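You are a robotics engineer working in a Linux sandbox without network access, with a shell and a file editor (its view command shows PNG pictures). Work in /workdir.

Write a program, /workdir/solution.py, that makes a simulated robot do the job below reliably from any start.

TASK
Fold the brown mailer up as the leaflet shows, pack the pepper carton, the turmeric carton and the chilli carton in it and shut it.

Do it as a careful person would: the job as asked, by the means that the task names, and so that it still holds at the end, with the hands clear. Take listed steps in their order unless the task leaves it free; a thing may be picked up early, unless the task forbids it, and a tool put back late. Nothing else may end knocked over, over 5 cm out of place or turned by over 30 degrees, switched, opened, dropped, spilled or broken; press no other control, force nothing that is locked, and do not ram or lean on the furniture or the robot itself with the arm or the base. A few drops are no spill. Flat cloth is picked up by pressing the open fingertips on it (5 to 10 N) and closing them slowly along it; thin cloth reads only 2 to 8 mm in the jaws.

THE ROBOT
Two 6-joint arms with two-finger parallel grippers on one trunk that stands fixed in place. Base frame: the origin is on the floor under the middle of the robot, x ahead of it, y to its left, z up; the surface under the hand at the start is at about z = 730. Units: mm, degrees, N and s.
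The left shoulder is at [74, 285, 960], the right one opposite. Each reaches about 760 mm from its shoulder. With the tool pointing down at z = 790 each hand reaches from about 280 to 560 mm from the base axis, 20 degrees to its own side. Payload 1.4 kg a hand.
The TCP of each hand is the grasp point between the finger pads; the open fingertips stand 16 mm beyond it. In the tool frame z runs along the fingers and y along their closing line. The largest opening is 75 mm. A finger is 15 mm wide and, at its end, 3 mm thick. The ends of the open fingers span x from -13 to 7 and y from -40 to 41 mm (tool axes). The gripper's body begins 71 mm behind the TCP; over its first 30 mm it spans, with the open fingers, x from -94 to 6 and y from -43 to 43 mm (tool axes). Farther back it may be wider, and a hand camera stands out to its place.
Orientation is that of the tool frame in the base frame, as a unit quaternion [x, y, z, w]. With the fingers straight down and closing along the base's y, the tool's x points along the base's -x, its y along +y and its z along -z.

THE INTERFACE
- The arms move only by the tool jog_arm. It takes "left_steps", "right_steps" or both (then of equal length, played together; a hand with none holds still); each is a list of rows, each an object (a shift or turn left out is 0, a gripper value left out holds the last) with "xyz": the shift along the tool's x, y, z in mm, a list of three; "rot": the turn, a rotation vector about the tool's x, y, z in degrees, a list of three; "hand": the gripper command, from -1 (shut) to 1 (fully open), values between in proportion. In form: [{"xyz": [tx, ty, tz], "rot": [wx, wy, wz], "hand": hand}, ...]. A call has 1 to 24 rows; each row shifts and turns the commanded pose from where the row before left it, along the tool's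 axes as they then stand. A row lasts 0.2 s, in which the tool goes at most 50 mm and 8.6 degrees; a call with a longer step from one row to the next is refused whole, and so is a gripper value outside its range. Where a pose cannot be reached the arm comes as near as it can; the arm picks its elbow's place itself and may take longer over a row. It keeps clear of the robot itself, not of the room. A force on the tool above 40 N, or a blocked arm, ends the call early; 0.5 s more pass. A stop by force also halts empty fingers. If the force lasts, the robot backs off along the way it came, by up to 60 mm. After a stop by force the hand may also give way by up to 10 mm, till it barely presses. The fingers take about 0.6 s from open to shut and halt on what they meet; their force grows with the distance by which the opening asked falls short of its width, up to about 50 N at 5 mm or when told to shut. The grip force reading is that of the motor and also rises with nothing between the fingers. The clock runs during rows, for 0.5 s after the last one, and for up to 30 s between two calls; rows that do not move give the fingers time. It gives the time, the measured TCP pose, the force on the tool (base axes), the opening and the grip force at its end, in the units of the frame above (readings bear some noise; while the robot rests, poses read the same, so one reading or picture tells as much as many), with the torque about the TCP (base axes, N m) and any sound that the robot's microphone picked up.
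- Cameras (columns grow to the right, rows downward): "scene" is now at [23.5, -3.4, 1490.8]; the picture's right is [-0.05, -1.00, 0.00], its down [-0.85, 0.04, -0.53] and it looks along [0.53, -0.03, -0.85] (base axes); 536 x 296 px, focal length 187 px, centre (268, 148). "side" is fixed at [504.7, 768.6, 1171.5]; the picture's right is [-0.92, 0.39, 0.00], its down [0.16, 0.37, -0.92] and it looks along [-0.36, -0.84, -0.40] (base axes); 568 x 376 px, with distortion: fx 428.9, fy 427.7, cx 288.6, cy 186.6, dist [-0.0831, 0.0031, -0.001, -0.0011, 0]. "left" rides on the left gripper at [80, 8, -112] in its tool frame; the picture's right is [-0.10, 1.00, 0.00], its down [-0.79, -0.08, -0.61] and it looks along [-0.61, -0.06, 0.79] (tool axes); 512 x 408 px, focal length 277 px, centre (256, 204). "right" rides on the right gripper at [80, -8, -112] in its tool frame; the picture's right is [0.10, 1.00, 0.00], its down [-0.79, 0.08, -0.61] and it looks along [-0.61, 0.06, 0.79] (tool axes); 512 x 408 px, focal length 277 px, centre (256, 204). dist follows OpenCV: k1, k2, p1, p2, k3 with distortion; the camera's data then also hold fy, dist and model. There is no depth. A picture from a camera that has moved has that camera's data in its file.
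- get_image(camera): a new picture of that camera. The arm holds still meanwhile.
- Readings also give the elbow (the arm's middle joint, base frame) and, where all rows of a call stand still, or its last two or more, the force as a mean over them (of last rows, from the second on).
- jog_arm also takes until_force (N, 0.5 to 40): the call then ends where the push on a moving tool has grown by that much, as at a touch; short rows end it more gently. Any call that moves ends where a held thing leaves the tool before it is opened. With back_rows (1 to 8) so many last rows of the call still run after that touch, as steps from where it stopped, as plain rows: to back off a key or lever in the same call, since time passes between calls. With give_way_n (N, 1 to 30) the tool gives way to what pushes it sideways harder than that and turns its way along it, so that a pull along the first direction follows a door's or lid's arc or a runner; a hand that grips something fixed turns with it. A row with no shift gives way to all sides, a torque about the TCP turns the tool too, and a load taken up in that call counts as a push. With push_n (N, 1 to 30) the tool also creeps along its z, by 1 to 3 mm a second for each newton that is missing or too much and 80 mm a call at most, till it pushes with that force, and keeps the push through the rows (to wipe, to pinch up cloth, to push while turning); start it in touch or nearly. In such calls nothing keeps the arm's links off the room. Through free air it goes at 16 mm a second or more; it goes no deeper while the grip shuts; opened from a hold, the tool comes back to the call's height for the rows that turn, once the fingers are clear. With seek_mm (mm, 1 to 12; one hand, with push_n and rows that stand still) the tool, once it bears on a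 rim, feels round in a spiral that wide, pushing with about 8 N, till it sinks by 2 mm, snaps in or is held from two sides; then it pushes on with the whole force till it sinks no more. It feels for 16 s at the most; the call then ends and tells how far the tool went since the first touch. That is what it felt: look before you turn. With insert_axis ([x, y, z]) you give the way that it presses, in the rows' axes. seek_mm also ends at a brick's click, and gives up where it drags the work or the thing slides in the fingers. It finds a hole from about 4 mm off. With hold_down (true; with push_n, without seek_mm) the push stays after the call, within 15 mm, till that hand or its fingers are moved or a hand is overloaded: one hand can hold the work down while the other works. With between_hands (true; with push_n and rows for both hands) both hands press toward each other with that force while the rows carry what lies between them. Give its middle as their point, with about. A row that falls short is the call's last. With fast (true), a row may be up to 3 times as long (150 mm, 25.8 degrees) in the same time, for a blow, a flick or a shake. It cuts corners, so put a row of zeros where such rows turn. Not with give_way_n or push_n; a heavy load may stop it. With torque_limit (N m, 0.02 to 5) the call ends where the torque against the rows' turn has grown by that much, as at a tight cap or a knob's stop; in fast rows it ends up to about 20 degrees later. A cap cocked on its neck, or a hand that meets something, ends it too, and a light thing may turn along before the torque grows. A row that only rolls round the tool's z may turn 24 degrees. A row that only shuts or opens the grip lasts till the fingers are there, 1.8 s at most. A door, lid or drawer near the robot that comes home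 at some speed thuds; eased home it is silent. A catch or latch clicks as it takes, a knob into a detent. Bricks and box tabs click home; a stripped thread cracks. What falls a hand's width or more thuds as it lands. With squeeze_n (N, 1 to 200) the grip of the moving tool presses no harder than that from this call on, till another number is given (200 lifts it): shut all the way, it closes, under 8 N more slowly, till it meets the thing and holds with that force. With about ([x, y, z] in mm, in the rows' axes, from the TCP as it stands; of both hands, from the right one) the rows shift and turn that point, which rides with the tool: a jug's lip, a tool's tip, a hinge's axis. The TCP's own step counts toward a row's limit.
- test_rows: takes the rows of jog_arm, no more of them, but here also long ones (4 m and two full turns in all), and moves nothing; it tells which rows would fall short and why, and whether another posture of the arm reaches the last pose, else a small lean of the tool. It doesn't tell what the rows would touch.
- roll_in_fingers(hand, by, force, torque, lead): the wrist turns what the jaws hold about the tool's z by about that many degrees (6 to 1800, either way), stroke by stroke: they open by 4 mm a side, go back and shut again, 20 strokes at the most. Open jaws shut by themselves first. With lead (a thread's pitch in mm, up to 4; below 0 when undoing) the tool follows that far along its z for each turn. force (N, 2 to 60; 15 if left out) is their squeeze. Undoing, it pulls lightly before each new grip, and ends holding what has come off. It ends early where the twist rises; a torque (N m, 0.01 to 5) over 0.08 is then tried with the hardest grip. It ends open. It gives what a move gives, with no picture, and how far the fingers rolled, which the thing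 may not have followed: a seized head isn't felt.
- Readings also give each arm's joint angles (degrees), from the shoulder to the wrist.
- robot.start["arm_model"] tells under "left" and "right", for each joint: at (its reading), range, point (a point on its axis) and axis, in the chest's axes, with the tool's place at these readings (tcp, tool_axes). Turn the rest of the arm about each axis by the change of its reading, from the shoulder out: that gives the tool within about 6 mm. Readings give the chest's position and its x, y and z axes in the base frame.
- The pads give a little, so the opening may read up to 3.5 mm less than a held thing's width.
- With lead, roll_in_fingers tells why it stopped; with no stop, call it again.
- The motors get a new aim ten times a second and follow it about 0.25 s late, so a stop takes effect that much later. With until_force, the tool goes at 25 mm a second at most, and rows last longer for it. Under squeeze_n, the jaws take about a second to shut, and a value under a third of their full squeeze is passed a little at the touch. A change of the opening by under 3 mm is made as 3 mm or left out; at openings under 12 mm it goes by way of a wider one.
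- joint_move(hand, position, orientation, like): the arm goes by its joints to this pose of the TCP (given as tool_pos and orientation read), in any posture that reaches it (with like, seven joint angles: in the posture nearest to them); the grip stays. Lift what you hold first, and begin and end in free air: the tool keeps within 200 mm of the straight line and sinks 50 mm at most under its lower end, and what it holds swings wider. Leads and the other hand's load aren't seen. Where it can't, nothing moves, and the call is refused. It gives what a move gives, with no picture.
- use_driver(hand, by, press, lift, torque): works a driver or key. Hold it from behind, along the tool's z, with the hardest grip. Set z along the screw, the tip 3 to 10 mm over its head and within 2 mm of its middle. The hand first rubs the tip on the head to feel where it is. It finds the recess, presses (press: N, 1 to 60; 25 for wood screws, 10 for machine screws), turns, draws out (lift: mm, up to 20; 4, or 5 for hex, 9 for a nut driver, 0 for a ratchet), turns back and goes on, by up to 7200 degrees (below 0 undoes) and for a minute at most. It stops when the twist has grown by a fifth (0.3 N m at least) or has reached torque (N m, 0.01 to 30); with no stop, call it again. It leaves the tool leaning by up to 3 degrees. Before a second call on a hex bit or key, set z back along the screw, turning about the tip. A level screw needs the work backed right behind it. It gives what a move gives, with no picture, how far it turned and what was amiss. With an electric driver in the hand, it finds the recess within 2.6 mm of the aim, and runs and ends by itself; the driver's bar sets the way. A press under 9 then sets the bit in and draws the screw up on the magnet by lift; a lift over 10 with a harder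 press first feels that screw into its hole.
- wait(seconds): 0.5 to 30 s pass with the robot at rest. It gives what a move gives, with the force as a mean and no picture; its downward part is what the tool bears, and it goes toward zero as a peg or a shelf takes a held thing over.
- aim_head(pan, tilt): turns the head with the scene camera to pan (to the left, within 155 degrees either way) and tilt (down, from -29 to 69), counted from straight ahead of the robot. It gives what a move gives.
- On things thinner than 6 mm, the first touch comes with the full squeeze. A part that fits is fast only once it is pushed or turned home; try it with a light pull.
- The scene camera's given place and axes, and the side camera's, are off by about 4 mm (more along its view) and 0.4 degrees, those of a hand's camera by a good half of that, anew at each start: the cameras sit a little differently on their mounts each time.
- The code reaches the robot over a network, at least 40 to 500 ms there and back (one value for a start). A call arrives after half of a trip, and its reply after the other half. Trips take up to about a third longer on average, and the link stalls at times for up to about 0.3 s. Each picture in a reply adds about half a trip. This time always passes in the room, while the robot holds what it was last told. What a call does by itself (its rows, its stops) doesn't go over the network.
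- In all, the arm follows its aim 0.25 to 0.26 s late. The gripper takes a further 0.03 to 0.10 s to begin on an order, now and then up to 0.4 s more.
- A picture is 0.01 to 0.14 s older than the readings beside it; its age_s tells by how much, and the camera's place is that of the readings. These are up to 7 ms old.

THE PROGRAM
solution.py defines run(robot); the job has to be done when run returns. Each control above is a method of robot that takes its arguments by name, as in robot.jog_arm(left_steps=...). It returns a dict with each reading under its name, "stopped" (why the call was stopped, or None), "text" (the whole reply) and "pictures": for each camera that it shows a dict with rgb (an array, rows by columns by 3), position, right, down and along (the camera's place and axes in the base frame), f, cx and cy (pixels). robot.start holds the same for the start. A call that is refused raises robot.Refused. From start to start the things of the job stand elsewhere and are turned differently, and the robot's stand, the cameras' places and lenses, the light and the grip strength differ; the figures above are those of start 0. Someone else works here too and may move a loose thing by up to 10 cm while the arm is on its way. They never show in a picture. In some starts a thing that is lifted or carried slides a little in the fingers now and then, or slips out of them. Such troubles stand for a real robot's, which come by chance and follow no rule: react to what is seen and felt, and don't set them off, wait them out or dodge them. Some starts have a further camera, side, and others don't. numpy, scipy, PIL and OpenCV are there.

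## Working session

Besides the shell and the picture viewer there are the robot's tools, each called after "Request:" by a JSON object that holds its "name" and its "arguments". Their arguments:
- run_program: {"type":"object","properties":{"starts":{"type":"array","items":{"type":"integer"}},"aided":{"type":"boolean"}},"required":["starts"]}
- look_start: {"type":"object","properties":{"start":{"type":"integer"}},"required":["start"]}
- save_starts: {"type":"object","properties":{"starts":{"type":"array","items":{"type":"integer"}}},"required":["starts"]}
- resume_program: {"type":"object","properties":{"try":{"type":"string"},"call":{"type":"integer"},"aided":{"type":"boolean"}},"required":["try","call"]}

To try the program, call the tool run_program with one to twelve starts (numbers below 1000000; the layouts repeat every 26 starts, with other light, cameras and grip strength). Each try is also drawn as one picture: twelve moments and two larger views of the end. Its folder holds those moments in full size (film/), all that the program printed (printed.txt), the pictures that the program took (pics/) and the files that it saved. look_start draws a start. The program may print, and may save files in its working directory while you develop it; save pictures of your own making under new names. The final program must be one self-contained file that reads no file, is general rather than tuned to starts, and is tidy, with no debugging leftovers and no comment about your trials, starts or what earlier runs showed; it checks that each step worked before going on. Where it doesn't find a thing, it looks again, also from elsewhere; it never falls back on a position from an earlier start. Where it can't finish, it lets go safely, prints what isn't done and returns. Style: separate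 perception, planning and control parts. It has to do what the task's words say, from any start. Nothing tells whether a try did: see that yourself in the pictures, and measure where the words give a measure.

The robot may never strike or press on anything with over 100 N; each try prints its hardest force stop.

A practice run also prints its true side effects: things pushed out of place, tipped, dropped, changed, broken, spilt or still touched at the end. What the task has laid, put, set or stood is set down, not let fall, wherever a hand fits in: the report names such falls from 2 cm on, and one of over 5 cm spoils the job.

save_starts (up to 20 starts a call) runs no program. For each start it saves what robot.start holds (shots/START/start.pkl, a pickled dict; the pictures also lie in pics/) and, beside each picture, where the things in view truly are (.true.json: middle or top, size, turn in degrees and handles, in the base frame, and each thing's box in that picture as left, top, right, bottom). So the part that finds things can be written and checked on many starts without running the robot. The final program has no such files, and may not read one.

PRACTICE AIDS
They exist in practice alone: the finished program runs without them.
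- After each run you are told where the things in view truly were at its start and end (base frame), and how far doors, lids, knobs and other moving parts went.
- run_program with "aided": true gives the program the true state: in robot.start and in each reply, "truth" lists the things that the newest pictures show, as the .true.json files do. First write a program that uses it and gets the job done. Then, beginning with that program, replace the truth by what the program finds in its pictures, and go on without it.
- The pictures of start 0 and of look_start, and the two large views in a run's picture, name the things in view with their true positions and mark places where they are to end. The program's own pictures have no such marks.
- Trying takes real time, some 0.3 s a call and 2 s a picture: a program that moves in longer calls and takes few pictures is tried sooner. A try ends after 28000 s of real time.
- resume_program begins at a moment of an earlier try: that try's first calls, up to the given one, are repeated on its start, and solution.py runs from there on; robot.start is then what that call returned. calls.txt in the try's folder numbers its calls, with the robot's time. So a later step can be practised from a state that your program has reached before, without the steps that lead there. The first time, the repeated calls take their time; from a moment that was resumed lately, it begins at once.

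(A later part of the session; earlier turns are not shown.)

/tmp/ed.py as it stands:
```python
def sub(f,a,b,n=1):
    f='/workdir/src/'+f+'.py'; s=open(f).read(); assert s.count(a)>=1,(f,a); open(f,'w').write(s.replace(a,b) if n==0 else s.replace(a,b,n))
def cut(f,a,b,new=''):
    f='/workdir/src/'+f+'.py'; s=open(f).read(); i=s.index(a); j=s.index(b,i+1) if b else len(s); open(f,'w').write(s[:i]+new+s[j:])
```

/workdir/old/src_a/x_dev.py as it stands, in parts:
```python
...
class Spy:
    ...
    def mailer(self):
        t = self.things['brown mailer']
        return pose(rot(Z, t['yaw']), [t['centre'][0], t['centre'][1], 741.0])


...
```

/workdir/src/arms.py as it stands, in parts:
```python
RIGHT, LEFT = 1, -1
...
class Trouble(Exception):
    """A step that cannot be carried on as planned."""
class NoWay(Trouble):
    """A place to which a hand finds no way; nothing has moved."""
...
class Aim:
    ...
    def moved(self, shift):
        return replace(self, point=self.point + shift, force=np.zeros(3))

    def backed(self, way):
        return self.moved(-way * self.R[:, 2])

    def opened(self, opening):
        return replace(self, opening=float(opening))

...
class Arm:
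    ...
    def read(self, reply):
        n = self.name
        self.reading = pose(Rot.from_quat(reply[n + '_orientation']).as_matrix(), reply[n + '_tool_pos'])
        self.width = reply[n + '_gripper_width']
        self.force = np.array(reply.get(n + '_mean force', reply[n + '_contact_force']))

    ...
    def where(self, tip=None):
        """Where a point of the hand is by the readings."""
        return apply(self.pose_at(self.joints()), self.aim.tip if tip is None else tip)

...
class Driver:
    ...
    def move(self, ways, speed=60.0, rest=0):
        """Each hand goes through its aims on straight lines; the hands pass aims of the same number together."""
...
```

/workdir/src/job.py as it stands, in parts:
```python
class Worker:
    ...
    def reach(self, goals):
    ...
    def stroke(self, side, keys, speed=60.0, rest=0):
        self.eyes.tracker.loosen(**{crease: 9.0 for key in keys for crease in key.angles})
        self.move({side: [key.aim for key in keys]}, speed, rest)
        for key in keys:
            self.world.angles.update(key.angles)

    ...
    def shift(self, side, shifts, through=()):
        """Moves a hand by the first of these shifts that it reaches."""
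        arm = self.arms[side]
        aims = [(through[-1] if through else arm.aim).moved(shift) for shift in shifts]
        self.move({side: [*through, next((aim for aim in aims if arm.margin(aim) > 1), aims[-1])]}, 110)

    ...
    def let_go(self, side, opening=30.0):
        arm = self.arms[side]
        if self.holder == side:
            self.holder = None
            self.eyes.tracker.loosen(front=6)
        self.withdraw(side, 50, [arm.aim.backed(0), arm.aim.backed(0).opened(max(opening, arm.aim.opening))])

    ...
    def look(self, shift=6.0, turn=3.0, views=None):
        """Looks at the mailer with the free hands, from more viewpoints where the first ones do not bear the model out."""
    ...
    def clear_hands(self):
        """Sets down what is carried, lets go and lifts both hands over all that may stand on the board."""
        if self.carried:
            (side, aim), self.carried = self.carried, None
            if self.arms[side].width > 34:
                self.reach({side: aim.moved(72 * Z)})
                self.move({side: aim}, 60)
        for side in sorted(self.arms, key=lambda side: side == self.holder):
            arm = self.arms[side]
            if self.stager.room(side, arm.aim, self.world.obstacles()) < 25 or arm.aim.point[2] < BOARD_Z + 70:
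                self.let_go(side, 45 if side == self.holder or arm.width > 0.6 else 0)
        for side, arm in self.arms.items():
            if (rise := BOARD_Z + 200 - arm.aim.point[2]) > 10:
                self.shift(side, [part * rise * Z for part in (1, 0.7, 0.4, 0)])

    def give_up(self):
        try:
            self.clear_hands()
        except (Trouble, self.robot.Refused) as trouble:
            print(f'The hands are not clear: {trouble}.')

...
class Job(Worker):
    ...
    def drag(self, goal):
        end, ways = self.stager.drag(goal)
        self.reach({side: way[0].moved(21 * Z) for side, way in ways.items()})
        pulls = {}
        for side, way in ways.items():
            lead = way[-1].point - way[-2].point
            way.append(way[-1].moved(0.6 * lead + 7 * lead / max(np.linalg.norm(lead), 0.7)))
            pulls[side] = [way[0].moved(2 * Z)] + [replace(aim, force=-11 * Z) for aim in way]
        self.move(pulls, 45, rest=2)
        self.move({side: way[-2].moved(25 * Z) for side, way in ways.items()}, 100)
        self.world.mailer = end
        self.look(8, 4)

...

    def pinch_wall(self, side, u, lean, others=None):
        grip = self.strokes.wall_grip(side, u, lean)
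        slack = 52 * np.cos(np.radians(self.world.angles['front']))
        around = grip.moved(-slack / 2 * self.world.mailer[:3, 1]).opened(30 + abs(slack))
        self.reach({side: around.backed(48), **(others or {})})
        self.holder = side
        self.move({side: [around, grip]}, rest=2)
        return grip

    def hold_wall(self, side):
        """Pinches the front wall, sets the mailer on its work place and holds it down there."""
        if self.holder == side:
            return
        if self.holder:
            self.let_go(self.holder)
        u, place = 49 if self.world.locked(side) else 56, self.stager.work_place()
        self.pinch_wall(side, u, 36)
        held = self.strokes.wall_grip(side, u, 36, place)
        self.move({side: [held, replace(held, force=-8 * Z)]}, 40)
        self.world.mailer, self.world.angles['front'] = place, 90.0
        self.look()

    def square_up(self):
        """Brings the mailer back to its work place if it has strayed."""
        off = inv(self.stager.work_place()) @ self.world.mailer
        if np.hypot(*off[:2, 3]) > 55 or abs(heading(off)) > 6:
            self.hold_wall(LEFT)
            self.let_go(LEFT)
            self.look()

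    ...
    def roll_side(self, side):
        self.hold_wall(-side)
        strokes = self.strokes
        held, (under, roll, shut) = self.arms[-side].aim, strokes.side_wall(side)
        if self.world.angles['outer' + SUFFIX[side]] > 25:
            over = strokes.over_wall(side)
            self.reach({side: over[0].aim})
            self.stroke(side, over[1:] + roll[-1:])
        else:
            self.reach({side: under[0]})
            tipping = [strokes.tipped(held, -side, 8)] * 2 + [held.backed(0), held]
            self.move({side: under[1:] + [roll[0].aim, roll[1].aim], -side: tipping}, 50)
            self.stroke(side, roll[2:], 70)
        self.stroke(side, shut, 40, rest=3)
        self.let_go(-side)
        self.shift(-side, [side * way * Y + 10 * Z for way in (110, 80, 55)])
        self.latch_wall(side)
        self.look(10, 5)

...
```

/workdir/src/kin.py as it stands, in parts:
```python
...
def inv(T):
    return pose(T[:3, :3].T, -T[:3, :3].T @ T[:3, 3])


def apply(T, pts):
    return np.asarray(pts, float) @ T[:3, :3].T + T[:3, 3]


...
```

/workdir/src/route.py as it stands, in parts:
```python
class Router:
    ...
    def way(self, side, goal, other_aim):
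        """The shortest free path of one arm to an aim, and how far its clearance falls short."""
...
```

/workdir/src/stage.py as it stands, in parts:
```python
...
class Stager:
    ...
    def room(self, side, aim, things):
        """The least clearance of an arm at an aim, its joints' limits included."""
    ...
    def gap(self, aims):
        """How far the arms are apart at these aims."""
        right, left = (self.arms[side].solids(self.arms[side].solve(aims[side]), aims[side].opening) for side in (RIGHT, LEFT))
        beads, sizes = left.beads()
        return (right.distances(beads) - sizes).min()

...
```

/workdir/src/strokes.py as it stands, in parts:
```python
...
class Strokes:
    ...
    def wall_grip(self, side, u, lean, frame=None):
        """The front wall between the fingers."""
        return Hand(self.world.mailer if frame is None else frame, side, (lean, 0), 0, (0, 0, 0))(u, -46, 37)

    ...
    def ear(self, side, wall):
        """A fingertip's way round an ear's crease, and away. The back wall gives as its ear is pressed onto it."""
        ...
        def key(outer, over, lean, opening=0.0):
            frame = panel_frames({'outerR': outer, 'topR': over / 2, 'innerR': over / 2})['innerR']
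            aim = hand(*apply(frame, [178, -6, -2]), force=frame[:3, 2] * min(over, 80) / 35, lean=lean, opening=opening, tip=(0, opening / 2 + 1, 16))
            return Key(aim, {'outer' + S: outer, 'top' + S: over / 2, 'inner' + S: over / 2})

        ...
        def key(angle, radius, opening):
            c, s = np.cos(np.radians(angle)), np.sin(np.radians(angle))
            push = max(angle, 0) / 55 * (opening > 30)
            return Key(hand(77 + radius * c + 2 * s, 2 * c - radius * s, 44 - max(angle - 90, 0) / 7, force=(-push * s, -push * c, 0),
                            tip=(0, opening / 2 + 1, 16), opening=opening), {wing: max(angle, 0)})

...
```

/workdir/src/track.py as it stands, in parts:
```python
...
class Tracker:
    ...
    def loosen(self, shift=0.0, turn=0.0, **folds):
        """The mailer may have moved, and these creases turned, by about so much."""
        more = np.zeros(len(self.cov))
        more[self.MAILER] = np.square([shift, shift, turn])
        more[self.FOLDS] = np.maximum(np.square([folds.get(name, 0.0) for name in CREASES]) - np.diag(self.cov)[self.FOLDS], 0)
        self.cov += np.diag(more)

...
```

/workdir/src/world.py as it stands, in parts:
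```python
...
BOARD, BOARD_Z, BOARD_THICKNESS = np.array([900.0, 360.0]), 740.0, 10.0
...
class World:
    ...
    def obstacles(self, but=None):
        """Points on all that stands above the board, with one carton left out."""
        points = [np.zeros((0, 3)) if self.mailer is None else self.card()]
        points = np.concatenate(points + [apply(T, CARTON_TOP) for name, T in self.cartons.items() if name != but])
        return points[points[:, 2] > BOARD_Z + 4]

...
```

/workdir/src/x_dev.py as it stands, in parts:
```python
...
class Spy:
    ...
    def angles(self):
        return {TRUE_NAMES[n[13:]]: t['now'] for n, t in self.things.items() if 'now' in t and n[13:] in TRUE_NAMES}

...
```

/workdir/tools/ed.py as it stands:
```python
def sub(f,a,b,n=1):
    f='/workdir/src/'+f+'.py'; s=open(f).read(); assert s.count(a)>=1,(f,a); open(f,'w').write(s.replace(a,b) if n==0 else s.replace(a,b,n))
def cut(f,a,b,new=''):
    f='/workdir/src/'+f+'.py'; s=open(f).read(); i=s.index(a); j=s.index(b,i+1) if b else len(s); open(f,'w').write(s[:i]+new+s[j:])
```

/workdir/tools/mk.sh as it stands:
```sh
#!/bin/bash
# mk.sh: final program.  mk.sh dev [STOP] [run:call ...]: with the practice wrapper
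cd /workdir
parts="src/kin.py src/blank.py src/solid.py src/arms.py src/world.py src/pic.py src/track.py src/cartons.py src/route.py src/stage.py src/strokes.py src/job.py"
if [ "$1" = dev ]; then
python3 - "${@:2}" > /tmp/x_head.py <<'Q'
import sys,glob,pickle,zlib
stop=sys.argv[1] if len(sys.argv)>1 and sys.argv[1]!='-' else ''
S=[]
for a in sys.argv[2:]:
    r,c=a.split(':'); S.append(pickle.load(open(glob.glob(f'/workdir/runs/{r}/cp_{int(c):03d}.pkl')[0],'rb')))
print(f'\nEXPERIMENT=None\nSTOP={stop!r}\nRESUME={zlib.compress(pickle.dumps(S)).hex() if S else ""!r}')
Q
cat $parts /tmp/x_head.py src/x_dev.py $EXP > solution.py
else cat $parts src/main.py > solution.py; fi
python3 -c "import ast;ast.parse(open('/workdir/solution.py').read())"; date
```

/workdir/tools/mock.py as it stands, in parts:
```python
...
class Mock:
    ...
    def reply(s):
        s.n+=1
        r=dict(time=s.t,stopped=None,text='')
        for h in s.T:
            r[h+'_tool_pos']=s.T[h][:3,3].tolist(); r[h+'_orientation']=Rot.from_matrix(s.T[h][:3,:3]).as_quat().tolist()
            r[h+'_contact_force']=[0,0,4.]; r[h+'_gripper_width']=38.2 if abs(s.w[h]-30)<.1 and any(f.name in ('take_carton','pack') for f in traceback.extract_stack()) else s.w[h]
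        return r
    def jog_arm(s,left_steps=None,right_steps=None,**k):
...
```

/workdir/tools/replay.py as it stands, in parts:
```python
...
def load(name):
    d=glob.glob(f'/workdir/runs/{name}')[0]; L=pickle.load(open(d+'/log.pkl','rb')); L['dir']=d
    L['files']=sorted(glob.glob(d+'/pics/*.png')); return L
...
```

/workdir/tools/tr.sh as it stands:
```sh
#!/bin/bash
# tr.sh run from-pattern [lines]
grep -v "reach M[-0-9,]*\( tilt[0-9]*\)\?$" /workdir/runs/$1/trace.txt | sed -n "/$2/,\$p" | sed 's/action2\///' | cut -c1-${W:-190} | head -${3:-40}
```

```bash
cd /workdir && W=210 tools/tr.sh 037_start7 "#84 " 70
```

```text
#84 173s look23 rl 0.83 3.9s dM[ 4.1  1.7 -0.3] fearL=-4:+4 bearL=-23:+1 fearR=-7:+6 front=51:-1 back?=159:-67 lid=10:+3 bearR?=-23:+1 wingR=17:+0
#84 173s == folding the ears in
#85 182s pinch_wall/reach M359,-47,-87 back=93
#86 184s hold_wall/pinch_wall M368,-40,-86 tilt1 front=88 back=89 |r [ 51 -40  43] F[ 0 -2 11] w1
#87 186s fold_ears/hold_wall M374,-18,-89 front=90 |r [ 26 -35  42] F[ 5 -2 25] w1
#91 190s look24 ll 0.82 0.3s dM[ 4.5  1.5 -0.5] fearL=-5:+4 fearR=-7:+6
#93 200s fold_ears M378,-17,-91 bearL=172 wingL=5 back=74 |l [57 50 29] F[ 2 -2  2] w0
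#94 202s fold_ears M378,-16,-91 bearL=90 back=76 |l [ 77 -10  73] F[-0  1 -2] w0
#95 207s fold_ears/reach M378,-15,-91 bearR=-21
#96 211s fold_ears M377,-15,-90 fearL=172 |l [ 47 -33  26] F[1 5 1] w0
#97 213s fold_ears M377,-14,-90 fearL=91 |l [ 95 -11  75] F[-0 -1 -2] w0
#101 218s look25 ll 0.84 3.9s dM[ 3.7  2.2 -0.2] fearL=91:+1 bearL?=90:+0 fearR=-7:+6 front=89:+1 back=76:-1
#101 218s == folding the ears in
#102 224s withdraw/shift M377,-14,-90 front=69 |r [ 93 -53  76] F[-1  1 -2] w30
#104 229s hold_wall/pinch_wall M376,-14,-89 front=52 |l [ 57 -46  37] F[-0  0  1] w0
#105 230s fold_ears/hold_wall M376,-14,-89 |l [ 57 -58  30] F[0 2 0] w0
#106 233s go_to_view/reach M375,-14,-89 lid=8
#109 235s look26 rr 0.84 1.2s dM[ 3.3  1.6 -0.3] front=51:+0
#110 241s fold_ears/reach M375,-14,-89 fearL=90
#111 246s fold_ears M357,81,-102 bearR=-16 wingR=19 |r [55 50 31] F[ 2 -1  1] w0
#112 248s fold_ears M357,81,-102 |r [ 76 -11  74] F[-2  2 -2] w0
#114 257s fold_ears M357,81,-102 |r [ 47 -60  29] F[ 1 -2  1] w0
#115 259s fold_ears M357,81,-102 |r [ 95 -37  91] F[-1  2 -1] w0
#119 264s look27 rr 0.22 REJECTED 2.9s
#119 264s look28 rr 0.81 FAR 9.1s dM[ 2.9  2.8 -0.1] fearR=-6:+1 front=52:-1 back=77:-1 bearR=-16:+0
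#119 264s == folding the ears in
#121 284s fold_ears M359,127,-126 tilt4 back=73 lid=10 bearR=-13 wingR=38 |r [101  29  25] F[15 -0  2] w0
#121 284s TROUBLE right hand out of reach, approached as far as the arm can
#122 286s withdraw/shift M356,117,-133 lid=8 bearR=-16 wingR=21 |r [100  -4  61] F[ 2  1 -3] w0
#123 288s withdraw/shift M362,108,-127 |l [  7 -13  66] F[  5  13 -19] w44
#124 289s clear_hands/shift M362,108,-127 |r [60 -5 87] F[ 2 -9 11] w0
#125 290s withdraw/shift M362,108,-127 |r [60 -5 88] F[ 3 -8 11] w0
#126 292s withdraw/shift M362,108,-127 |r [60 -5 88] F[ 3 -9 11] w0
```

```bash
cd /workdir && W=210 tools/tr.sh 037_start10 "#70 " 62; echo;  W=210 tools/tr.sh 037_start7 "#60 " 22; ls runs/037_start7/film runs/037_start7/pics | head -90 | tr '\n' ' '
```

```text
#70 122s look14 rl 0.77 1.3s dM[-4.4  2.   0.4] fearR=-3:+6 front=74:-0
#70 122s == lifting the lid
#72 130s lift_lid/pinch_wall M358,-55,-95 front=90 |l [ 41 -48  40] F[ 4 -3  6] w2
#73 132s lift_lid M361,-53,-94 tilt9 fearL=-5 outerL=7 bearL=4 |r [100 150   6] F[ 1  5 -2] w0 |l [ 48 -46  48] F[-2  1  7] w2
#74 134s lift_lid M362,-49,-93 tilt5 front=74 outerL=2 wingR=2 |l [ 41 -47  79] F[-0  0 -2] w30
#75 140s press/reach M362,-48,-92 tilt4 bearL=1
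#76 142s lift_lid/press M362,-47,-92 back=5 wingR=12 |l [ 74 -11  -4] F[ 8 -0 17] w0
#77 142s look15 r 0.87 0.1s dM[-1.9  1.8  0.8] fearL=-4:+4
#79 150s lift_lid M354,-51,-95 back=47 wingR=23 lid=4 bearL=-1 |r [151 136  44] F[-2 -7  1] w0
#80 151s withdraw/shift M354,-48,-95 outerL=0 |l [98 -8 38] F[ 1  1 -2] w0
#83 155s look16 rl 0.84 3.2s dM[-4.5  2.3  0.1] fearR=-3:+6 back?=46:+2 wingR=23:-0 lid?=4:-7
#83 155s == folding the back wall up
#85 164s fold_back/press M354,-48,-95 |l [168  -3  -2] F[ 5 -2 25] w53
#86 168s fold_back M354,-49,-95 back=130 lid=2 |r [52 -1 59] F[-0  3 -2] w0
#87 170s fold_back M354,-49,-95 front=31 bearR=-15 back=152 wingR=17 lid=25 bearL=-16 |r [ 53 -19  23] F[ 3 -0 18] w0
#89 179s fold_back M354,-49,-95 fearR=-6 front=28 bearR=-21 back=158 fearL=-2 lid=18 bearL=-21 |r [133  78  46] F[-1 -4 -0] w0
#90 180s withdraw/shift M354,-47,-95 |l [194  -0  36] F[-0  0 -2] w53
#91 184s go_to_view/reach M354,-47,-95 front=51 lid=10
#93 184s look17 rl 0.86 5.2s dM[-4.4  1.7  0.4] fearR=-4:+6 front=51:-0 bearR=-21:+2 back?=158:-67 wingR=17:-0 lid=10:+3 bearL?=-21:+2
#93 184s == folding the ears in
#94 193s pinch_wall/reach M354,-47,-95 back=92
#95 196s hold_wall/pinch_wall M360,-41,-94 fearR=-4 front=88 back=88 |r [ 51 -40  43] F[ 2 -3 12] w2
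#96 197s fold_ears/hold_wall M370,-19,-91 front=91 |r [ 31 -26  41] F[ 3 -2 24] w2
#100 200s look18 ll 0.84 0.3s dM[-4.4  1.9  0.6] fearR=-4:+6
#102 210s fold_ears M373,-20,-92 back=72 bearL=171 |l [57 49 29] F[ 2 -2  1] w0
#103 212s fold_ears M373,-19,-92 bearR=-19 back=74 bearL=89 |l [ 77 -10  73] F[-1  2 -2] w0
#105 221s fold_ears M372,-18,-90 fearL=172 |l [ 49 -36  25] F[ 1  4 -0] w0
#106 223s fold_ears M372,-17,-90 fearL=90 |l [ 93 -11  76] F[-1  2  1] w0
#110 227s look19 ll 0.86 3.7s dM[-4.7  2.1  0.2] fearR=-4:+5 front=91:+0 back=74:-1 fearL=90:+0 bearL?=89:+0
#110 227s == folding the ears in
#111 233s withdraw/shift M376,-19,-88 front=68 |r [ 90 -45  77] F[-2  2 -2] w30
#113 237s hold_wall/pinch_wall M375,-19,-87 front=51 fearL=88 |l [ 57 -45  37] F[0 1 1] w0
#114 238s fold_ears/hold_wall M375,-19,-87 fearL=79 |l [ 60 -50  31] F[-0 -1  2] w0
#118 243s look20 rr 0.86 1.2s dM[-4.8  1.7  0.6] fearR=-4:+5 front=51:-0 fearL=78:+12
#119 248s fold_ears/reach M375,-19,-87 fearL=77
#120 253s fold_ears M353,74,-98 bearR=-15 wingR=20 |r [54 51 31] F[ 2 -2  1] w0
#121 255s fold_ears M353,74,-98 |r [ 76 -10  72] F[-2  2 -2] w0
#123 263s fold_ears M353,74,-98 |r [ 46 -58  28] F[ 0 -0  1] w0
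#124 265s fold_ears M353,74,-98 |r [ 93 -36  90] F[-0 -1 -1] w0
#128 270s look21 rr 0.26 REJECTED 3.0s
#128 270s look22 rr 0.85 FAR 12.0s dM[-4.3 -0.2  0.1] fearR=-4:-0 front=52:-0 bearR=-15:-0 back=76:-0 fearL=77:+13
#128 270s == folding the ears in
#130 292s fold_ears M357,119,-123 tilt2 back=72 wingR=50 |r [91 31 27] F[14 -1  3] w0
#130 292s TROUBLE right hand out of reach, approached as far as the arm can
#131 294s withdraw/shift M352,112,-133 tilt1 wingR=34 lid=8 |r [89 -2 65] F[-1  3 -4] w0
#132 296s withdraw/shift M366,120,-130 tilt9 back=74 wingR=44 |l [12 -5 68] F[ -0  15 -19] w44
#133 298s clear_hands/shift M356,106,-131 wingR=26 |r [ 88  -5 205] F[ 1 -1 -2] w0
#134 300s clear_hands/shift M356,106,-131 |l [-12 -20 197] F[-1  1 -2] w45
#137 303s look23 rl 0.25 REJECTED 3.5s
#137 303s look24 rl 0.85 FAR 14.3s dM[-3.7 -4.1  0.7] front=52:+1 bearR=-15:-0 back?=75:-2 fearL=77:+13 wingR=26:-8
#140 323s look25 rl 0.80 0.3s dM[-3.7 -4.   0.3] fearL=77:+12 wingR=26:-8
#140 323s == folding the ears in
#142 329s hold_wall/pinch_wall M360,102,-127 tilt1 front=92 back=76 |l [ 55 -43  43] F[-1 -1 11] w2
#143 333s fold_ears/hold_wall M379,1,-97 front=90 |l [-50  21  29] F[ 5 -2 14] w2
#143 333s TROUBLE left hand out of reach, approached as far as the arm can
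#144 335s withdraw/shift M379,1,-97 |r [ 25  23 105] F[-0 -0 -2] w75
#145 336s withdraw/shift M379,1,-97 front=68 |l [-31   2  63] F[ 0  0 -2] w44
#146 338s clear_hands/shift M379,1,-97 |r [ 36  29 213] F[ 3  0 -3] w75
#147 340s clear_hands/shift M379,1,-97 |l [-29   3 193] F[ 0  2 -1] w44
#150 343s look26 rl 0.27 REJECTED 1.4s
#150 343s look27 rl 0.82 FAR 8.7s dM[-5.7  1.5  0.4] front=68:-0 fearL=77:+11 wingR=26:-6
#153 355s look28 rl 0.81 0.3s dM[-6.1  0.4  0.2] fearL=77:+9 wingR=26:-5

#60 107s look20 rl 0.76 1.3s dM[ 4.1  1.6 -0.8] fearL=-7:+7 fearR=-7:+8 front=75:+1
#60 107s == lifting the lid
#62 116s lift_lid/pinch_wall M366,-55,-86 front=90 |l [ 40 -46  39] F[ 3 -3  4] w1
#63 118s lift_lid M367,-53,-86 tilt10 outerL=7 bearL=4 |r [101 148   3] F[ 1  7 -1] w0 |l [ 48 -45  48] F[-2  1  5] w1
#64 120s lift_lid M368,-50,-85 tilt4 outerL=2 front=75 wingR=2 |l [ 40 -46  79] F[ 0  0 -3] w30
#66 127s press/reach M367,-49,-85 tilt3 bearL=1
#67 129s lift_lid/press M368,-48,-84 back=4 wingR=9 |l [ 72 -10  -5] F[ 8 -2 18] w0
#68 129s look21 r 0.85 0.1s dM[ 5.1  0.1 -0.1] fearL=-8:+8
#70 137s lift_lid M362,-52,-87 bearL=-1 back=47 lid=4 wingR=22 |r [149 136  41] F[-1 -5  2] w0
#71 138s withdraw/shift M360,-49,-87 |l [95 -6 39] F[-2  1 -2] w0
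#74 142s look22 rl 0.81 2.9s dM[ 3.6  1.3 -0.6] fearL=-8:+8 fearR=-7:+7 back?=46:+1 lid?=4:-7 wingR=22:-1
#74 142s == folding the back wall up
#76 152s fold_back/press M360,-49,-87 outerL=-0 |l [167  -5  -3] F[ 7 -3 27] w54
#77 157s fold_back M360,-49,-87 back=130 lid=2 |r [53  0 59] F[-0  5 -0] w0
#78 159s fold_back M360,-50,-87 bearL=-16 front=31 back=152 lid=25 bearR=-16 wingR=16 |r [ 54 -18  23] F[ 5  3 23] w0
#80 168s fold_back M361,-50,-87 fearL=-4 bearL=-23 front=28 back=159 lid=17 bearR=-23 |r [134  79  46] F[-1 -5  1] w0
#81 169s withdraw/shift M359,-47,-87 |l [193   2  38] F[-1  2 -2] w54
#82 173s go_to_view/reach M359,-47,-87 front=51 lid=10
#84 173s look23 rl 0.83 3.9s dM[ 4.1  1.7 -0.3] fearL=-4:+4 bearL=-23:+1 fearR=-7:+6 front=51:-1 back?=159:-67 lid=10:+3 bearR?=-23:+1 wingR=17:+0
#84 173s == folding the ears in
#85 182s pinch_wall/reach M359,-47,-87 back=93
#86 184s hold_wall/pinch_wall M368,-40,-86 tilt1 front=88 back=89 |r [ 51 -40  43] F[ 0 -2 11] w1
runs/037_start7/film: 00_0s.png 01_14s.png 02_40s.png 03_54s.png 04_77s.png 05_99s.png 06_120s.png 07_150s.png 08_182s.png 09_207s.png 10_246s.png 11_292s.png  runs/037_start7/pics: 000_left.json 000_left.png 000_right.json 000_right.png 000_scene.json 000_scene.png 000_side.json 000_side.png 004_scene.json 004_scene.png 005_right.json 005_right.png 006_left.json 006_left.png 009_right.json 009_right.png 010_left.json 010_left.png 012_right.json 012_right.png 013_left.json 013_left.png 016_left.json 016_left.png 022_left.json 022_left.png 025_right.json 025_right.png 031_right.json 031_right.png 039_right.json 039_right.png 040_left.json 040_left.png 042_right.json 042_right.png 043_left.json 043_left.png 046_right.json 046_right.png 047_left.json 047_left.png 049_right.json 049_right.png 050_left.json 050_left.png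 053_right.json 053_right.png 054_left.json 054_left.png 056_right.json 056_right.png 057_left.json 057_left.png 060_right.json 060_right.png 061_left.json 061_left.png 073_right.json 073_right.png 074_left.json 074_left.png 085_right.json 085_right.png 091_right.json 091_right.png 092_left.json 092_left.png 104_right.json 104_right.png 105_left.json 105_left.png 111_left.json 111_left.png 113_left.json 
```

```bash
cd /workdir/tools && head -20 ../src/kin.py && python3 - <<'Q'
from ed import *
cut('job','        pulls = {}\n','        self.world.mailer = end','''        pressing = {side: [replace(aim, force=-11 * Z) for aim in way] for side, way in ways.items()}
        self.move({side: [way[0].moved(2 * Z)] + pressing[side] for side, way in ways.items()}, 45, rest=1)
        for _ in range(4):
            lags = {side: (way[-1].point - self.arms[side].where()) * [1, 1, 0] for side, way in ways.items()}
            if max(map(np.linalg.norm, lags.values())) < 3:
                break
            self.move({side: replace(arm.aim, point=arm.aim.point + 0.9 * lags[side]) for side, arm in self.arms.items()}, 45, rest=1)
        self.move({side: [pressing[side][-1], way[-1].moved(25 * Z)] for side, way in ways.items()}, 100)
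''')
cut('job','    def pinch_wall(self','    def hold_wall','''    def pinch_wall(self, side, u, lean, others=None):
        """Takes the front wall between the fingers, and follows its edge up till it stands square."""
        grip, front = self.strokes.wall_grip(side, u, lean), np.radians(self.world.angles['front'])
        slack, drop = 52 * np.cos(front), 52 * (1 - np.sin(front))
        around = grip.moved(-slack / 2 * self.world.mailer[:3, 1] - drop * Z).opened(34 + abs(slack))
        self.reach({side: around.backed(48 + drop), **(others or {})})
        self.holder = side
        self.move({side: [around, grip]}, rest=2)
        if self.arms[side].width < 0.6:
            raise Trouble('the front wall is not between the fingers')
        return grip

    def release_wall(self):
        """Lets the front wall go; it leans out until a side wall holds its ear."""
        if self.holder:
            self.let_go(self.holder, 40)
            self.world.angles['front'] = 86.0 if any(map(self.world.locked, self.arms)) else 68.0

''')
sub('job','''        if self.holder:
            self.let_go(self.holder)
        u, place''','''        self.release_wall()
        u, place''')
sub('job','''        self.world.mailer, self.world.angles['front'] = place, 90.0
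        self.look()
''','''        self.world.mailer, self.world.angles['front'] = place, 90.0
        self.look(8, 4)
        if np.linalg.norm(self.strokes.wall_grip(side, u, 36).point - self.arms[side].where()) > 22:
            raise Trouble('the front wall has slid in the fingers')
''')
sub('job','''            self.hold_wall(LEFT)
            self.let_go(LEFT)
''','''            self.hold_wall(LEFT)
            self.release_wall()
''')
sub('job','''        self.let_go(-side)
        self.shift(-side, [side''','''        self.release_wall()
        self.shift(-side, [side''')
cut('job','        for side in sorted(self.arms, key=lambda side: side == self.holder):','    def give_up','''        for side in sorted(self.arms, key=lambda side: side == self.holder):
            arm = self.arms[side]
            if self.stager.room(side, arm.aim, self.world.obstacles()) < 25 or arm.aim.point[2] < BOARD_Z + 70:
                with suppress(Trouble):
                    self.let_go(side, 45 if side == self.holder or arm.width > 0.6 else 0)
        self.holder = None
        for side, arm in self.arms.items():
            if (rise := BOARD_Z + 200 - arm.aim.point[2]) > 10:
                with suppress(Trouble):
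                    self.shift(side, [part * rise * (Z - side * out * Y) for part in (1, 0.7, 0.4) for out in (0.3, 0)])

''')
sub('job','''        except (Trouble, self.robot.Refused) as trouble:
            print(f'The hands are not clear''','''        except (Trouble, self.robot.Refused) as trouble:
            print(f'The hands are not clear''')
Q
```

```text
from copy import copy
from dataclasses import dataclass, field, replace
from itertools import product

import cv2
import numpy as np
from scipy.spatial import cKDTree
from scipy.spatial.transform import Rotation as Rot


def unit(v):
    v = np.asarray(v, float)
    return v / np.linalg.norm(v)


def rot(axis, deg):
    return cv2.Rodrigues(unit(axis) * np.radians(deg))[0]


def rotvec(R):
```

```bash
cd /workdir/tools && python3 - <<'Q'
from ed import *
sub('kin','from copy import copy\n','from contextlib import suppress\nfrom copy import copy\n')
sub('job','''        if self.holder == side:
            return
        self.release_wall()''','''        if self.holds_wall(side):
            return
        self.release_wall()''')
cut('job','        if np.linalg.norm(self.strokes.wall_grip(side, u, 36).point','    def square_up','''        if not self.holds_wall(side):
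            raise Trouble('the front wall has slid in the fingers')

    def holds_wall(self, side):
        u, v, _ = apply(inv(self.world.mailer), self.arms[side].where())
        return self.holder == side and self.arms[side].width > 0.6 and abs(v + 46) < 9 and 30 < side * u < 78

''')
sub('job','''        self.eyes.tracker.loosen(**{crease: 9.0''','''        if min(self.stager.gap({side: key.aim, -side: self.arms[-side].aim}) for key in keys) < 3:
            raise NoWay('the other hand is in the way')
        self.eyes.tracker.loosen(**{crease: 9.0''')
sub('arms',"        self.force = np.array(reply.get(n + '_mean force'","        self.force = np.array(reply.get(n + '_mean force'")
s=open('mock.py').read()
s=s.replace("else s.w[h]\n","else max(s.w[h],1.2)\n")
open('mock.py','w').write(s)
Q
cd /workdir && tools/mk.sh dev && START=1,7 python3 tools/mock.py 2>&1 | cut -c1-170 | head -30; grep -o "'\(left\|right\)_gripper_width': [0-9.]*" -h runs/037_start7/calls.txt | head -0; python3 - <<'Q'
import pickle
for r in ('037_start7','037_start10','034_start1'):
    L=pickle.load(open(f'/workdir/runs/{r}/log.pkl','rb'))['log']
    print(r,sorted({round(c['reply'][h+'_gripper_width'],1) for c in L for h in ('left','right') if h+'_gripper_width' in c['reply'] and c['reply'][h+'_gripper_width']<3}))
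Q
```

```text
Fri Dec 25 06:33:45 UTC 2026
######## start 1
 425s go_to_view/reach    !!lm=1j6
ALL DONE 469.5999999999881
cpu 35
######## start 7
 133s lift_lid/press    !!lfloor=-2
 147s go_to_view/reach    !!rm=2j4
 175s go_to_view/reach    !!rm=2j4
ALL DONE 486.89999999998724
cpu 23
037_start7 [0.0, 1.4, 1.6]
037_start10 [0.0, 1.5]
034_start1 [0.0, 1.4, 1.5]
```

Request:
{"name": "run_program", "arguments": {"starts": [1,7,6,14], "aided": true}}

```text
start 1: the program ran to its end; ended at 582 s after 257 calls; force stops 0; side effects: none; picture: runs/038_start1/film.png
truly, at the start (base frame, mm): brown mailer middle [401.0, 5.0, 741.0], turned -45.0 degrees; pepper carton middle [256.0, 248.0, 748.0], turned -132.0 degrees; brown mailer inside top [404.0, 8.0, 742.0], turned -45.0 degrees; turmeric carton middle [552.0, -187.0, 748.0], turned -11.0 degrees; chilli carton middle [677.0, -146.0, 748.0], turned -64.0 degrees; brown mailer front wall middle [350.0, -46.0, 741.0], turned to 0.0 degrees (shut 90.0, open 0.0); brown mailer right front ear middle [424.0, -117.0, 741.0], turned to -0.0 degrees (shut 90.0, open 0.0); brown mailer left inner wall middle [282.0, 124.0, 741.0], turned to -0.0 degrees (shut 90.0, open 0.0); brown mailer left wall top middle [302.0, 104.0, 741.0], turned to -0.0 degrees (shut 90.0, open 0.0); brown mailer left outer wall middle [322.0, 84.0, 741.0], turned to 0.0 degrees (shut 90.0, open 0.0); brown mailer left back ear middle [378.0, 128.0, 741.0], turned to 0.0 degrees (shut 90.0, open 0.0); brown mailer left front ear middle [278.0, 28.0, 741.0], turned to -0.0 degrees (shut 90.0, open 0.0); brown mailer left lid wing middle [434.0, 175.0, 741.0], turned to 0.0 degrees (shut 90.0, open 0.0); brown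 mailer right outer wall middle [480.0, -74.0, 741.0], turned to 0.0 degrees (shut 90.0, open 0.0); brown mailer right wall top middle [500.0, -94.0, 741.0], turned to -0.0 degrees (shut 90.0, open 0.0); brown mailer back wall middle [452.0, 56.0, 741.0], turned to -0.0 degrees (shut 90.0, open 0.0)
truly, at the end (base frame, mm): brown mailer middle [372.0, 136.0, 741.0], turned -82.0 degrees; pepper carton middle [372.0, 173.0, 750.0], turned -82.0 degrees; brown mailer inside top [376.0, 137.0, 742.0], turned -82.0 degrees; turmeric carton middle [395.0, 2.0, 748.0], turned -89.0 degrees; chilli carton middle [677.0, -146.0, 748.0], turned -64.0 degrees; brown mailer left wall top middle [360.0, 219.0, 793.0], turned to 87.0 degrees (shut 90.0, open 0.0); brown mailer right wall top middle [385.0, 53.0, 793.0], turned to 86.4 degrees (shut 90.0, open 0.0); brown mailer left lid wing middle [435.0, 243.0, 833.0], turned to -1.0 degrees (shut 90.0, open 0.0); brown mailer left front ear middle [334.0, 215.0, 765.0], turned to 89.4 degrees (shut 90.0, open 0.0); brown mailer right lid wing middle [447.0, 58.0, 837.0], turned to 54.5 degrees (shut 90.0, open 0.0); brown mailer left inner wall middle [360.0, 216.0, 768.0], turned to 92.2 degrees (shut 90.0, open 0.0); brown mailer left outer wall middle [360.0, 221.0, 767.0], turned to 89.4 degrees (shut 90.0, open 0.0); brown mailer right front ear middle [358.0, 50.0, 765.0], turned to 89.4 degrees (shut 90.0, open 0.0); brown mailer right inner wall middle [384.0, 56.0, 768.0], turned to 92.7 degrees (shut 90.0, open 0.0); brown mailer right outer wall middle [385.0, 51.0, 767.0], turned to 89.4 degrees (shut 90.0, open 0.0); brown mailer left back ear middle [397.0, 225.0, 771.0], turned to 89.2 degrees (shut 90.0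, open 0.0)
truly, parts that move: brown mailer front wall turns from 90 (shut) to 0 (open) degrees: 0 at the start, 0 to 146.6 on the way, 89.5 at the end; brown mailer right front ear turns from 90 (shut) to 0 (open) degrees: -0 at the start, -16.4 to 172 on the way, 89.4 at the end; brown mailer left inner wall turns from 90 (shut) to 0 (open) degrees: -0 at the start, -0 to 106.2 on the way, 92.2 at the end; brown mailer left wall top turns from 90 (shut) to 0 (open) degrees: -0 at the start, -1 to 89.1 on the way, 87 at the end; brown mailer left outer wall turns from 90 (shut) to 0 (open) degrees: 0 at the start, -1.6 to 90.5 on the way, 89.4 at the end; brown mailer left back ear turns from 90 (shut) to 0 (open) degrees: 0 at the start, -53.6 to 150.3 on the way, 89.2 at the end; brown mailer left front ear turns from 90 (shut) to 0 (open) degrees: -0 at the start, -5.3 to 157.6 on the way, 89.4 at the end; brown mailer left lid wing turns from 90 (shut) to 0 (open) degrees: 0 at the start, -7.7 to 0.1 on the way, -1 at the end
#0 0s looking for the blank
#11 17s folding the front wall up
#79 132s lifting the lid
#92 168s folding the back wall up
#102 199s folding the ears in
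#119 245s folding the ears in
#137 292s rolling the side walls in
#149 322s rolling the side walls in
#168 364s packing the pepper carton
#199 423s packing the turmeric carton
#213 454s packing the turmeric carton
While packing the turmeric carton: no free way (28 mm short).
#224 496s packing the turmeric carton
While packing the turmeric carton: no free way (27 mm short).
#235 526s packing the turmeric carton
While packing the turmeric carton: no free way (27 mm short).
#246 554s packing the turmeric carton
While packing the turmeric carton: no free way (27 mm short).
CRASH ensure:1713 < ensure:2171 < work:1731 < run:2190 Failure('packing the turmeric carton')

start 7: the program ran to its end; ended at 748 s after 305 calls; force stops 0; side effects: none; picture: runs/038_start7/film.png
truly, at the start (base frame, mm): brown mailer middle [401.0, -66.0, 741.0], turned -45.0 degrees; pepper carton middle [216.0, 96.0, 748.0], turned 106.0 degrees; brown mailer inside top [404.0, -63.0, 742.0], turned -45.0 degrees; turmeric carton middle [538.0, -317.0, 748.0], turned 134.0 degrees; chilli carton middle [593.0, -133.0, 748.0], turned 124.0 degrees; brown mailer left wall top middle [302.0, 34.0, 741.0], turned to -0.0 degrees (shut 90.0, open 0.0); brown mailer left inner wall middle [282.0, 53.0, 741.0], turned to -0.0 degrees (shut 90.0, open 0.0); brown mailer left outer wall middle [322.0, 13.0, 741.0], turned to 0.0 degrees (shut 90.0, open 0.0); brown mailer left front ear middle [278.0, -42.0, 741.0], turned to -0.0 degrees (shut 90.0, open 0.0); brown mailer left back ear middle [378.0, 57.0, 741.0], turned to 0.0 degrees (shut 90.0, open 0.0); brown mailer right front ear middle [424.0, -188.0, 741.0], turned to -0.0 degrees (shut 90.0, open 0.0);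 brown mailer front wall middle [350.0, -116.0, 741.0], turned to 0.0 degrees (shut 90.0, open 0.0); brown mailer left lid wing middle [434.0, 104.0, 741.0], turned to 0.0 degrees (shut 90.0, open 0.0); brown mailer back wall middle [452.0, -15.0, 741.0], turned to -0.0 degrees (shut 90.0, open 0.0); sample parcel work board middle [449.0, -18.0, 735.0], turned -45.0 degrees; brown mailer right outer wall middle [480.0, -145.0, 741.0], turned to 0.0 degrees (shut 90.0, open 0.0)
truly, at the end (base frame, mm): brown mailer middle [385.0, -37.0, 741.0], turned -80.0 degrees; pepper carton middle [391.0, 12.0, 750.0], turned 99.0 degrees; brown mailer inside top [389.0, -36.0, 742.0], turned -80.0 degrees; turmeric carton middle [398.0, -29.0, 750.0], turned 97.0 degrees; chilli carton middle [407.0, -84.0, 750.0], turned 99.0 degrees; brown mailer tuck flap middle [389.0, -36.0, 872.0], turned to 62.0 degrees (shut 90.0, open 0.0); brown mailer left lid wing middle [402.0, 40.0, 823.0], turned to 103.3 degrees (shut 90.0, open 0.0); brown mailer left wall top middle [371.0, 46.0, 793.0], turned to 83.9 degrees (shut 90.0, open 0.0); brown mailer right lid wing middle [426.0, -104.0, 823.0], turned to 103.6 degrees (shut 90.0, open 0.0); brown mailer right wall top middle [399.0, -120.0, 793.0], turned to 85.2 degrees (shut 90.0, open 0.0); brown mailer left front ear middle [345.0, 41.0, 765.0], turned to 89.4 degrees (shut 90.0, open 0.0); brown mailer left inner wall middle [372.0, 43.0, 768.0], turned to 95.2 degrees (shut 90.0, open 0.0); brown mailer left outer wall middle [371.0, 48.0, 767.0], turned to 89.5 degrees (shut 90.0, open 0.0); brown mailer right front ear middle [373.0, -124.0, 765.0], turned to 89.4 degrees (shut 90.0, open 0.0); brown mailer lid middle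 [431.0, -29.0, 830.0], turned to 46.9 degrees (shut 90.0, open 0.0); brown mailer right inner wall middle [399.0, -117.0, 768.0], turned to 93.9 degrees (shut 90.0, open 0.0)
truly, parts that move: brown mailer left wall top turns from 90 (shut) to 0 (open) degrees: -0 at the start, -1 to 90.1 on the way, 83.9 at the end; brown mailer left inner wall turns from 90 (shut) to 0 (open) degrees: -0 at the start, -0 to 107.2 on the way, 95.2 at the end; brown mailer left outer wall turns from 90 (shut) to 0 (open) degrees: 0 at the start, -0.1 to 90.6 on the way, 89.5 at the end; brown mailer left front ear turns from 90 (shut) to 0 (open) degrees: -0 at the start, -7.6 to 172 on the way, 89.4 at the end; brown mailer left back ear turns from 90 (shut) to 0 (open) degrees: 0 at the start, -53.2 to 166.5 on the way, 89.7 at the end; brown mailer right front ear turns from 90 (shut) to 0 (open) degrees: -0 at the start, -18.9 to 172 on the way, 89.4 at the end; brown mailer front wall turns from 90 (shut) to 0 (open) degrees: 0 at the start, 0 to 148 on the way, 89.6 at the end; brown mailer left lid wing turns from 90 (shut) to 0 (open) degrees: 0 at the start, -7.7 to 172 on the way, 103.3 at the end
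#0 0s looking for the blank
#11 18s folding the front wall up
#73 124s lifting the lid
#86 158s folding the back wall up
#96 188s folding the ears in
#113 234s folding the ears in
#131 278s rolling the side walls in
#143 308s rolling the side walls in
#163 349s rolling the side walls in
#182 390s packing the pepper carton
#196 421s packing the turmeric carton
#210 452s packing the chilli carton
#224 484s shutting the lid
#258 575s shutting the lid
While shutting the lid: the right hand does not reach [ 372. -132.  834.].
#276 642s shutting the lid
While shutting the lid: the mailer is not where it was.
CRASH ensure:1713 < ensure:2171 < work:1732 < run:2190 Failure('shutting the lid')

start 6: the program ran to its end; ended at 352 s after 161 calls; force stops 1, the hardest at 40 N; side effects: none; picture: runs/038_start6/film.png
truly, at the start (base frame, mm): brown mailer middle [472.0, 5.0, 741.0], turned -45.0 degrees; pepper carton middle [269.0, 75.0, 748.0], turned -117.0 degrees; brown mailer inside top [474.0, 8.0, 742.0], turned -45.0 degrees; turmeric carton middle [670.0, -270.0, 748.0], turned 139.0 degrees; chilli carton middle [755.0, -199.0, 748.0], turned -151.0 degrees; brown mailer left front ear middle [349.0, 28.0, 741.0], turned to -0.0 degrees (shut 90.0, open 0.0); brown mailer left wall top middle [372.0, 104.0, 741.0], turned to -0.0 degrees (shut 90.0, open 0.0); brown mailer left inner wall middle [353.0, 124.0, 741.0], turned to -0.0 degrees (shut 90.0, open 0.0); brown mailer left outer wall middle [392.0, 84.0, 741.0], turned to 0.0 degrees (shut 90.0, open 0.0); brown mailer left back ear middle [448.0, 127.0, 741.0], turned to 0.0 degrees (shut 90.0, open 0.0); brown mailer front wall middle [421.0, -46.0, 741.0], turned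 to 0.0 degrees (shut 90.0, open 0.0); brown mailer right front ear middle [495.0, -118.0, 741.0], turned to -0.0 degrees (shut 90.0, open 0.0); brown mailer back wall middle [523.0, 56.0, 741.0], turned to -0.0 degrees (shut 90.0, open 0.0); sample parcel work board middle [520.0, 53.0, 735.0], turned -45.0 degrees; brown mailer left lid wing middle [505.0, 175.0, 741.0], turned to 0.0 degrees (shut 90.0, open 0.0); brown mailer right outer wall middle [551.0, -74.0, 741.0], turned to 0.0 degrees (shut 90.0, open 0.0)
truly, at the end (base frame, mm): brown mailer middle [403.0, 57.0, 765.0], turned -93.0 degrees; pepper carton middle [247.0, 132.0, 748.0], turned -111.0 degrees; brown mailer inside top [407.0, 57.0, 764.0], turned -93.0 degrees; turmeric carton middle [670.0, -270.0, 748.0], turned 138.0 degrees; chilli carton middle [755.0, -199.0, 748.0], turned -151.0 degrees; brown mailer right front ear middle [362.0, -43.0, 813.0], turned to -3.9 degrees (shut 90.0, open 0.0); brown mailer left front ear middle [374.0, 162.0, 813.0], turned to -2.5 degrees (shut 90.0, open 0.0); brown mailer front wall middle [369.0, 59.0, 814.0], turned to 69.8 degrees (shut 90.0, open 0.0); brown mailer right inner wall middle [394.0, -110.0, 765.0], turned to -0.1 degrees (shut 90.0, open 0.0); brown mailer right wall top middle [396.0, -83.0, 765.0], turned to -0.1 degrees (shut 90.0, open 0.0); brown mailer right outer wall middle [397.0, -54.0, 765.0], turned to 0.4 degrees (shut 90.0, open 0.0); brown mailer left inner wall middle [413.0, 225.0, 766.0], turned to 1.0 degrees (shut 90.0, open 0.0); brown mailer left wall top middle [411.0, 198.0, 765.0], turned to 1.0 degrees (shut 90.0, open 0.0); brown mailer left outer wall middle [410.0, 169.0, 765.0], turned to 0.5 degrees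 (shut 90.0, open 0.0); brown mailer right back ear middle [461.0, -49.0, 741.0], turned to 0.1 degrees (shut 90.0, open 0.0); brown mailer left back ear middle [472.0, 157.0, 741.0], turned to 0.0 degrees (shut 90.0, open 0.0)
truly, parts that move: brown mailer left front ear turns from 90 (shut) to 0 (open) degrees: -0 at the start, -4.5 to 0.1 on the way, -2.5 at the end; brown mailer left wall top turns from 90 (shut) to 0 (open) degrees: -0 at the start, -0 to 1.5 on the way, 1 at the end; brown mailer left inner wall turns from 90 (shut) to 0 (open) degrees: -0 at the start, -0 to 1 on the way, 1 at the end; brown mailer left outer wall turns from 90 (shut) to 0 (open) degrees: 0 at the start, -0.1 to 7.1 on the way, 0.5 at the end; brown mailer left back ear turns from 90 (shut) to 0 (open) degrees: 0 at the start, -5.2 to 1.3 on the way, 0 at the end; brown mailer front wall turns from 90 (shut) to 0 (open) degrees: 0 at the start, 0 to 146.5 on the way, 69.8 at the end; brown mailer right front ear turns from 90 (shut) to 0 (open) degrees: -0 at the start, -15.7 to 0.1 on the way, -3.9 at the end; brown mailer back wall turns from 90 (shut) to 0 (open) degrees: -0 at the start, -0 to 81.5 on the way, 31.7 at the end
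#0 0s looking for the blank
#11 17s folding the front wall up
#85 133s lifting the lid
While lifting the lid: stopped in row 16 (right hand): the force on the tool passed its limit at 40 N (the readings are from after the stop); the commanded pose is now the measured one.
While looking again: the mailer is not where it was.
#114 207s folding the back wall up
While folding the back wall up: the mailer is not where it was.
While looking again: the mailer is not where it was.
While looking again: the mailer is not where it was.
While looking again: the mailer is not where it was.
CRASH recover:1676 < ensure:1711 < ensure:2171 < work:1725 < run:2190 Failure('finding the mailer again')

start 14: the program ran to its end; ended at 838 s after 419 calls; force stops 2, the hardest at 52 N; side effects: none; picture: runs/038_start14/film.png
truly, at the start (base frame, mm): brown mailer middle [432.0, -94.0, 741.0], turned -18.0 degrees; pepper carton middle [230.0, 196.0, 748.0], turned 140.0 degrees; brown mailer inside top [433.0, -90.0, 742.0], turned -18.0 degrees; turmeric carton middle [706.0, -233.0, 748.0], turned 90.0 degrees; chilli carton middle [591.0, -336.0, 748.0], turned 142.0 degrees; brown mailer left inner wall middle [272.0, -43.0, 741.0], turned to -0.0 degrees (shut 90.0, open 0.0); brown mailer left wall top middle [298.0, -51.0, 741.0], turned to -0.0 degrees (shut 90.0, open 0.0); brown mailer left back ear middle [355.0, 4.0, 741.0], turned to 0.0 degrees (shut 90.0, open 0.0); brown mailer left outer wall middle [325.0, -60.0, 741.0], turned to 0.0 degrees (shut 90.0, open 0.0); brown mailer left lid wing middle [383.0, 72.0, 741.0], turned to 0.0 degrees (shut 90.0, open 0.0); brown mailer front wall middle [410.0, -162.0, 741.0], turned to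 0.0 degrees (shut 90.0, open 0.0); brown mailer left front ear middle [312.0, -130.0, 741.0], turned to -0.0 degrees (shut 90.0, open 0.0); brown mailer right front ear middle [509.0, -192.0, 741.0], turned to -0.0 degrees (shut 90.0, open 0.0); sample parcel work board middle [438.0, -10.0, 735.0], turned -45.0 degrees; brown mailer back wall middle [454.0, -25.0, 741.0], turned to -0.0 degrees (shut 90.0, open 0.0); brown mailer lid middle [475.0, 42.0, 741.0], turned to -0.0 degrees (shut 90.0, open 0.0)
truly, at the end (base frame, mm): brown mailer middle [362.0, 64.0, 741.0], turned -92.0 degrees; pepper carton middle [351.0, 56.0, 750.0], turned 81.0 degrees; brown mailer inside top [366.0, 64.0, 742.0], turned -92.0 degrees; turmeric carton middle [349.0, 14.0, 750.0], turned 80.0 degrees; chilli carton middle [360.0, 35.0, 767.0], turned 81.0 degrees; brown mailer tuck flap middle [353.0, 65.0, 862.0], turned to 59.3 degrees (shut 90.0, open 0.0); brown mailer lid middle [401.0, 63.0, 827.0], turned to 55.4 degrees (shut 90.0, open 0.0); brown mailer left lid wing middle [388.0, 136.0, 817.0], turned to 103.1 degrees (shut 90.0, open 0.0); brown mailer left wall top middle [366.0, 148.0, 793.0], turned to 83.8 degrees (shut 90.0, open 0.0); brown mailer right lid wing middle [382.0, -11.0, 817.0], turned to 101.1 degrees (shut 90.0, open 0.0); brown mailer front wall middle [316.0, 66.0, 767.0], turned to 89.5 degrees (shut 90.0, open 0.0); brown mailer right wall top middle [359.0, -20.0, 793.0], turned to 84.0 degrees (shut 90.0, open 0.0); brown mailer left front ear middle [339.0, 149.0, 765.0], turned to 89.4 degrees (shut 90.0, open 0.0); brown mailer left inner wall middle [366.0, 145.0, 768.0], turned to 95.3 degrees (shut 90.0, open 0.0); brown mailer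 left outer wall middle [366.0, 150.0, 767.0], turned to 89.4 degrees (shut 90.0, open 0.0); brown mailer right front ear middle [333.0, -18.0, 765.0], turned to 89.4 degrees (shut 90.0, open 0.0)
truly, parts that move: brown mailer left inner wall turns from 90 (shut) to 0 (open) degrees: -0 at the start, -0 to 107.3 on the way, 95.3 at the end; brown mailer left wall top turns from 90 (shut) to 0 (open) degrees: -0 at the start, -1 to 91 on the way, 83.8 at the end; brown mailer left back ear turns from 90 (shut) to 0 (open) degrees: 0 at the start, -48.7 to 166.5 on the way, 89.1 at the end; brown mailer left outer wall turns from 90 (shut) to 0 (open) degrees: 0 at the start, -0.1 to 90.5 on the way, 89.4 at the end; brown mailer left lid wing turns from 90 (shut) to 0 (open) degrees: 0 at the start, -10 to 172 on the way, 103.1 at the end; brown mailer front wall turns from 90 (shut) to 0 (open) degrees: 0 at the start, 0 to 146.7 on the way, 89.5 at the end; brown mailer left front ear turns from 90 (shut) to 0 (open) degrees: -0 at the start, -4.9 to 172 on the way, 89.4 at the end; brown mailer right front ear turns from 90 (shut) to 0 (open) degrees: -0 at the start, -16.5 to 172 on the way, 89.4 at the end
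#0 0s looking for the blank
#11 16s folding the front wall up
#79 116s lifting the lid
#93 149s folding the back wall up
#103 178s folding the ears in
#120 220s folding the ears in
#138 263s rolling the side walls in
#150 290s rolling the side walls in
#169 328s packing the pepper carton
While packing the pepper carton: left hand out of reach, approached as far as the arm can.
#189 360s packing the pepper carton
While packing the pepper carton: left hand out of reach, approached as far as the arm can.
#202 383s packing the pepper carton
#234 438s packing the turmeric carton
#258 484s packing the chilli carton
While packing the chilli carton: stopped in row 9 (right hand): the force on the tool passed its limit at 44 N (the readings are from after the stop); the commanded pose is now the measured one.
#277 526s packing the chilli carton
While packing the chilli carton: stopped in row 8 (right hand): the force on the tool passed its limit at 52 N (the readings are from after the stop); the commanded pose is now the measured one.
#302 572s packing the chilli carton
#322 605s shutting the lid
#356 679s shutting the lid
While shutting the lid: the mailer is not where it was.
#385 760s shutting the lid
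CRASH ensure:1713 < ensure:2171 < work:1732 < run:2190 Failure('shutting the lid')
```

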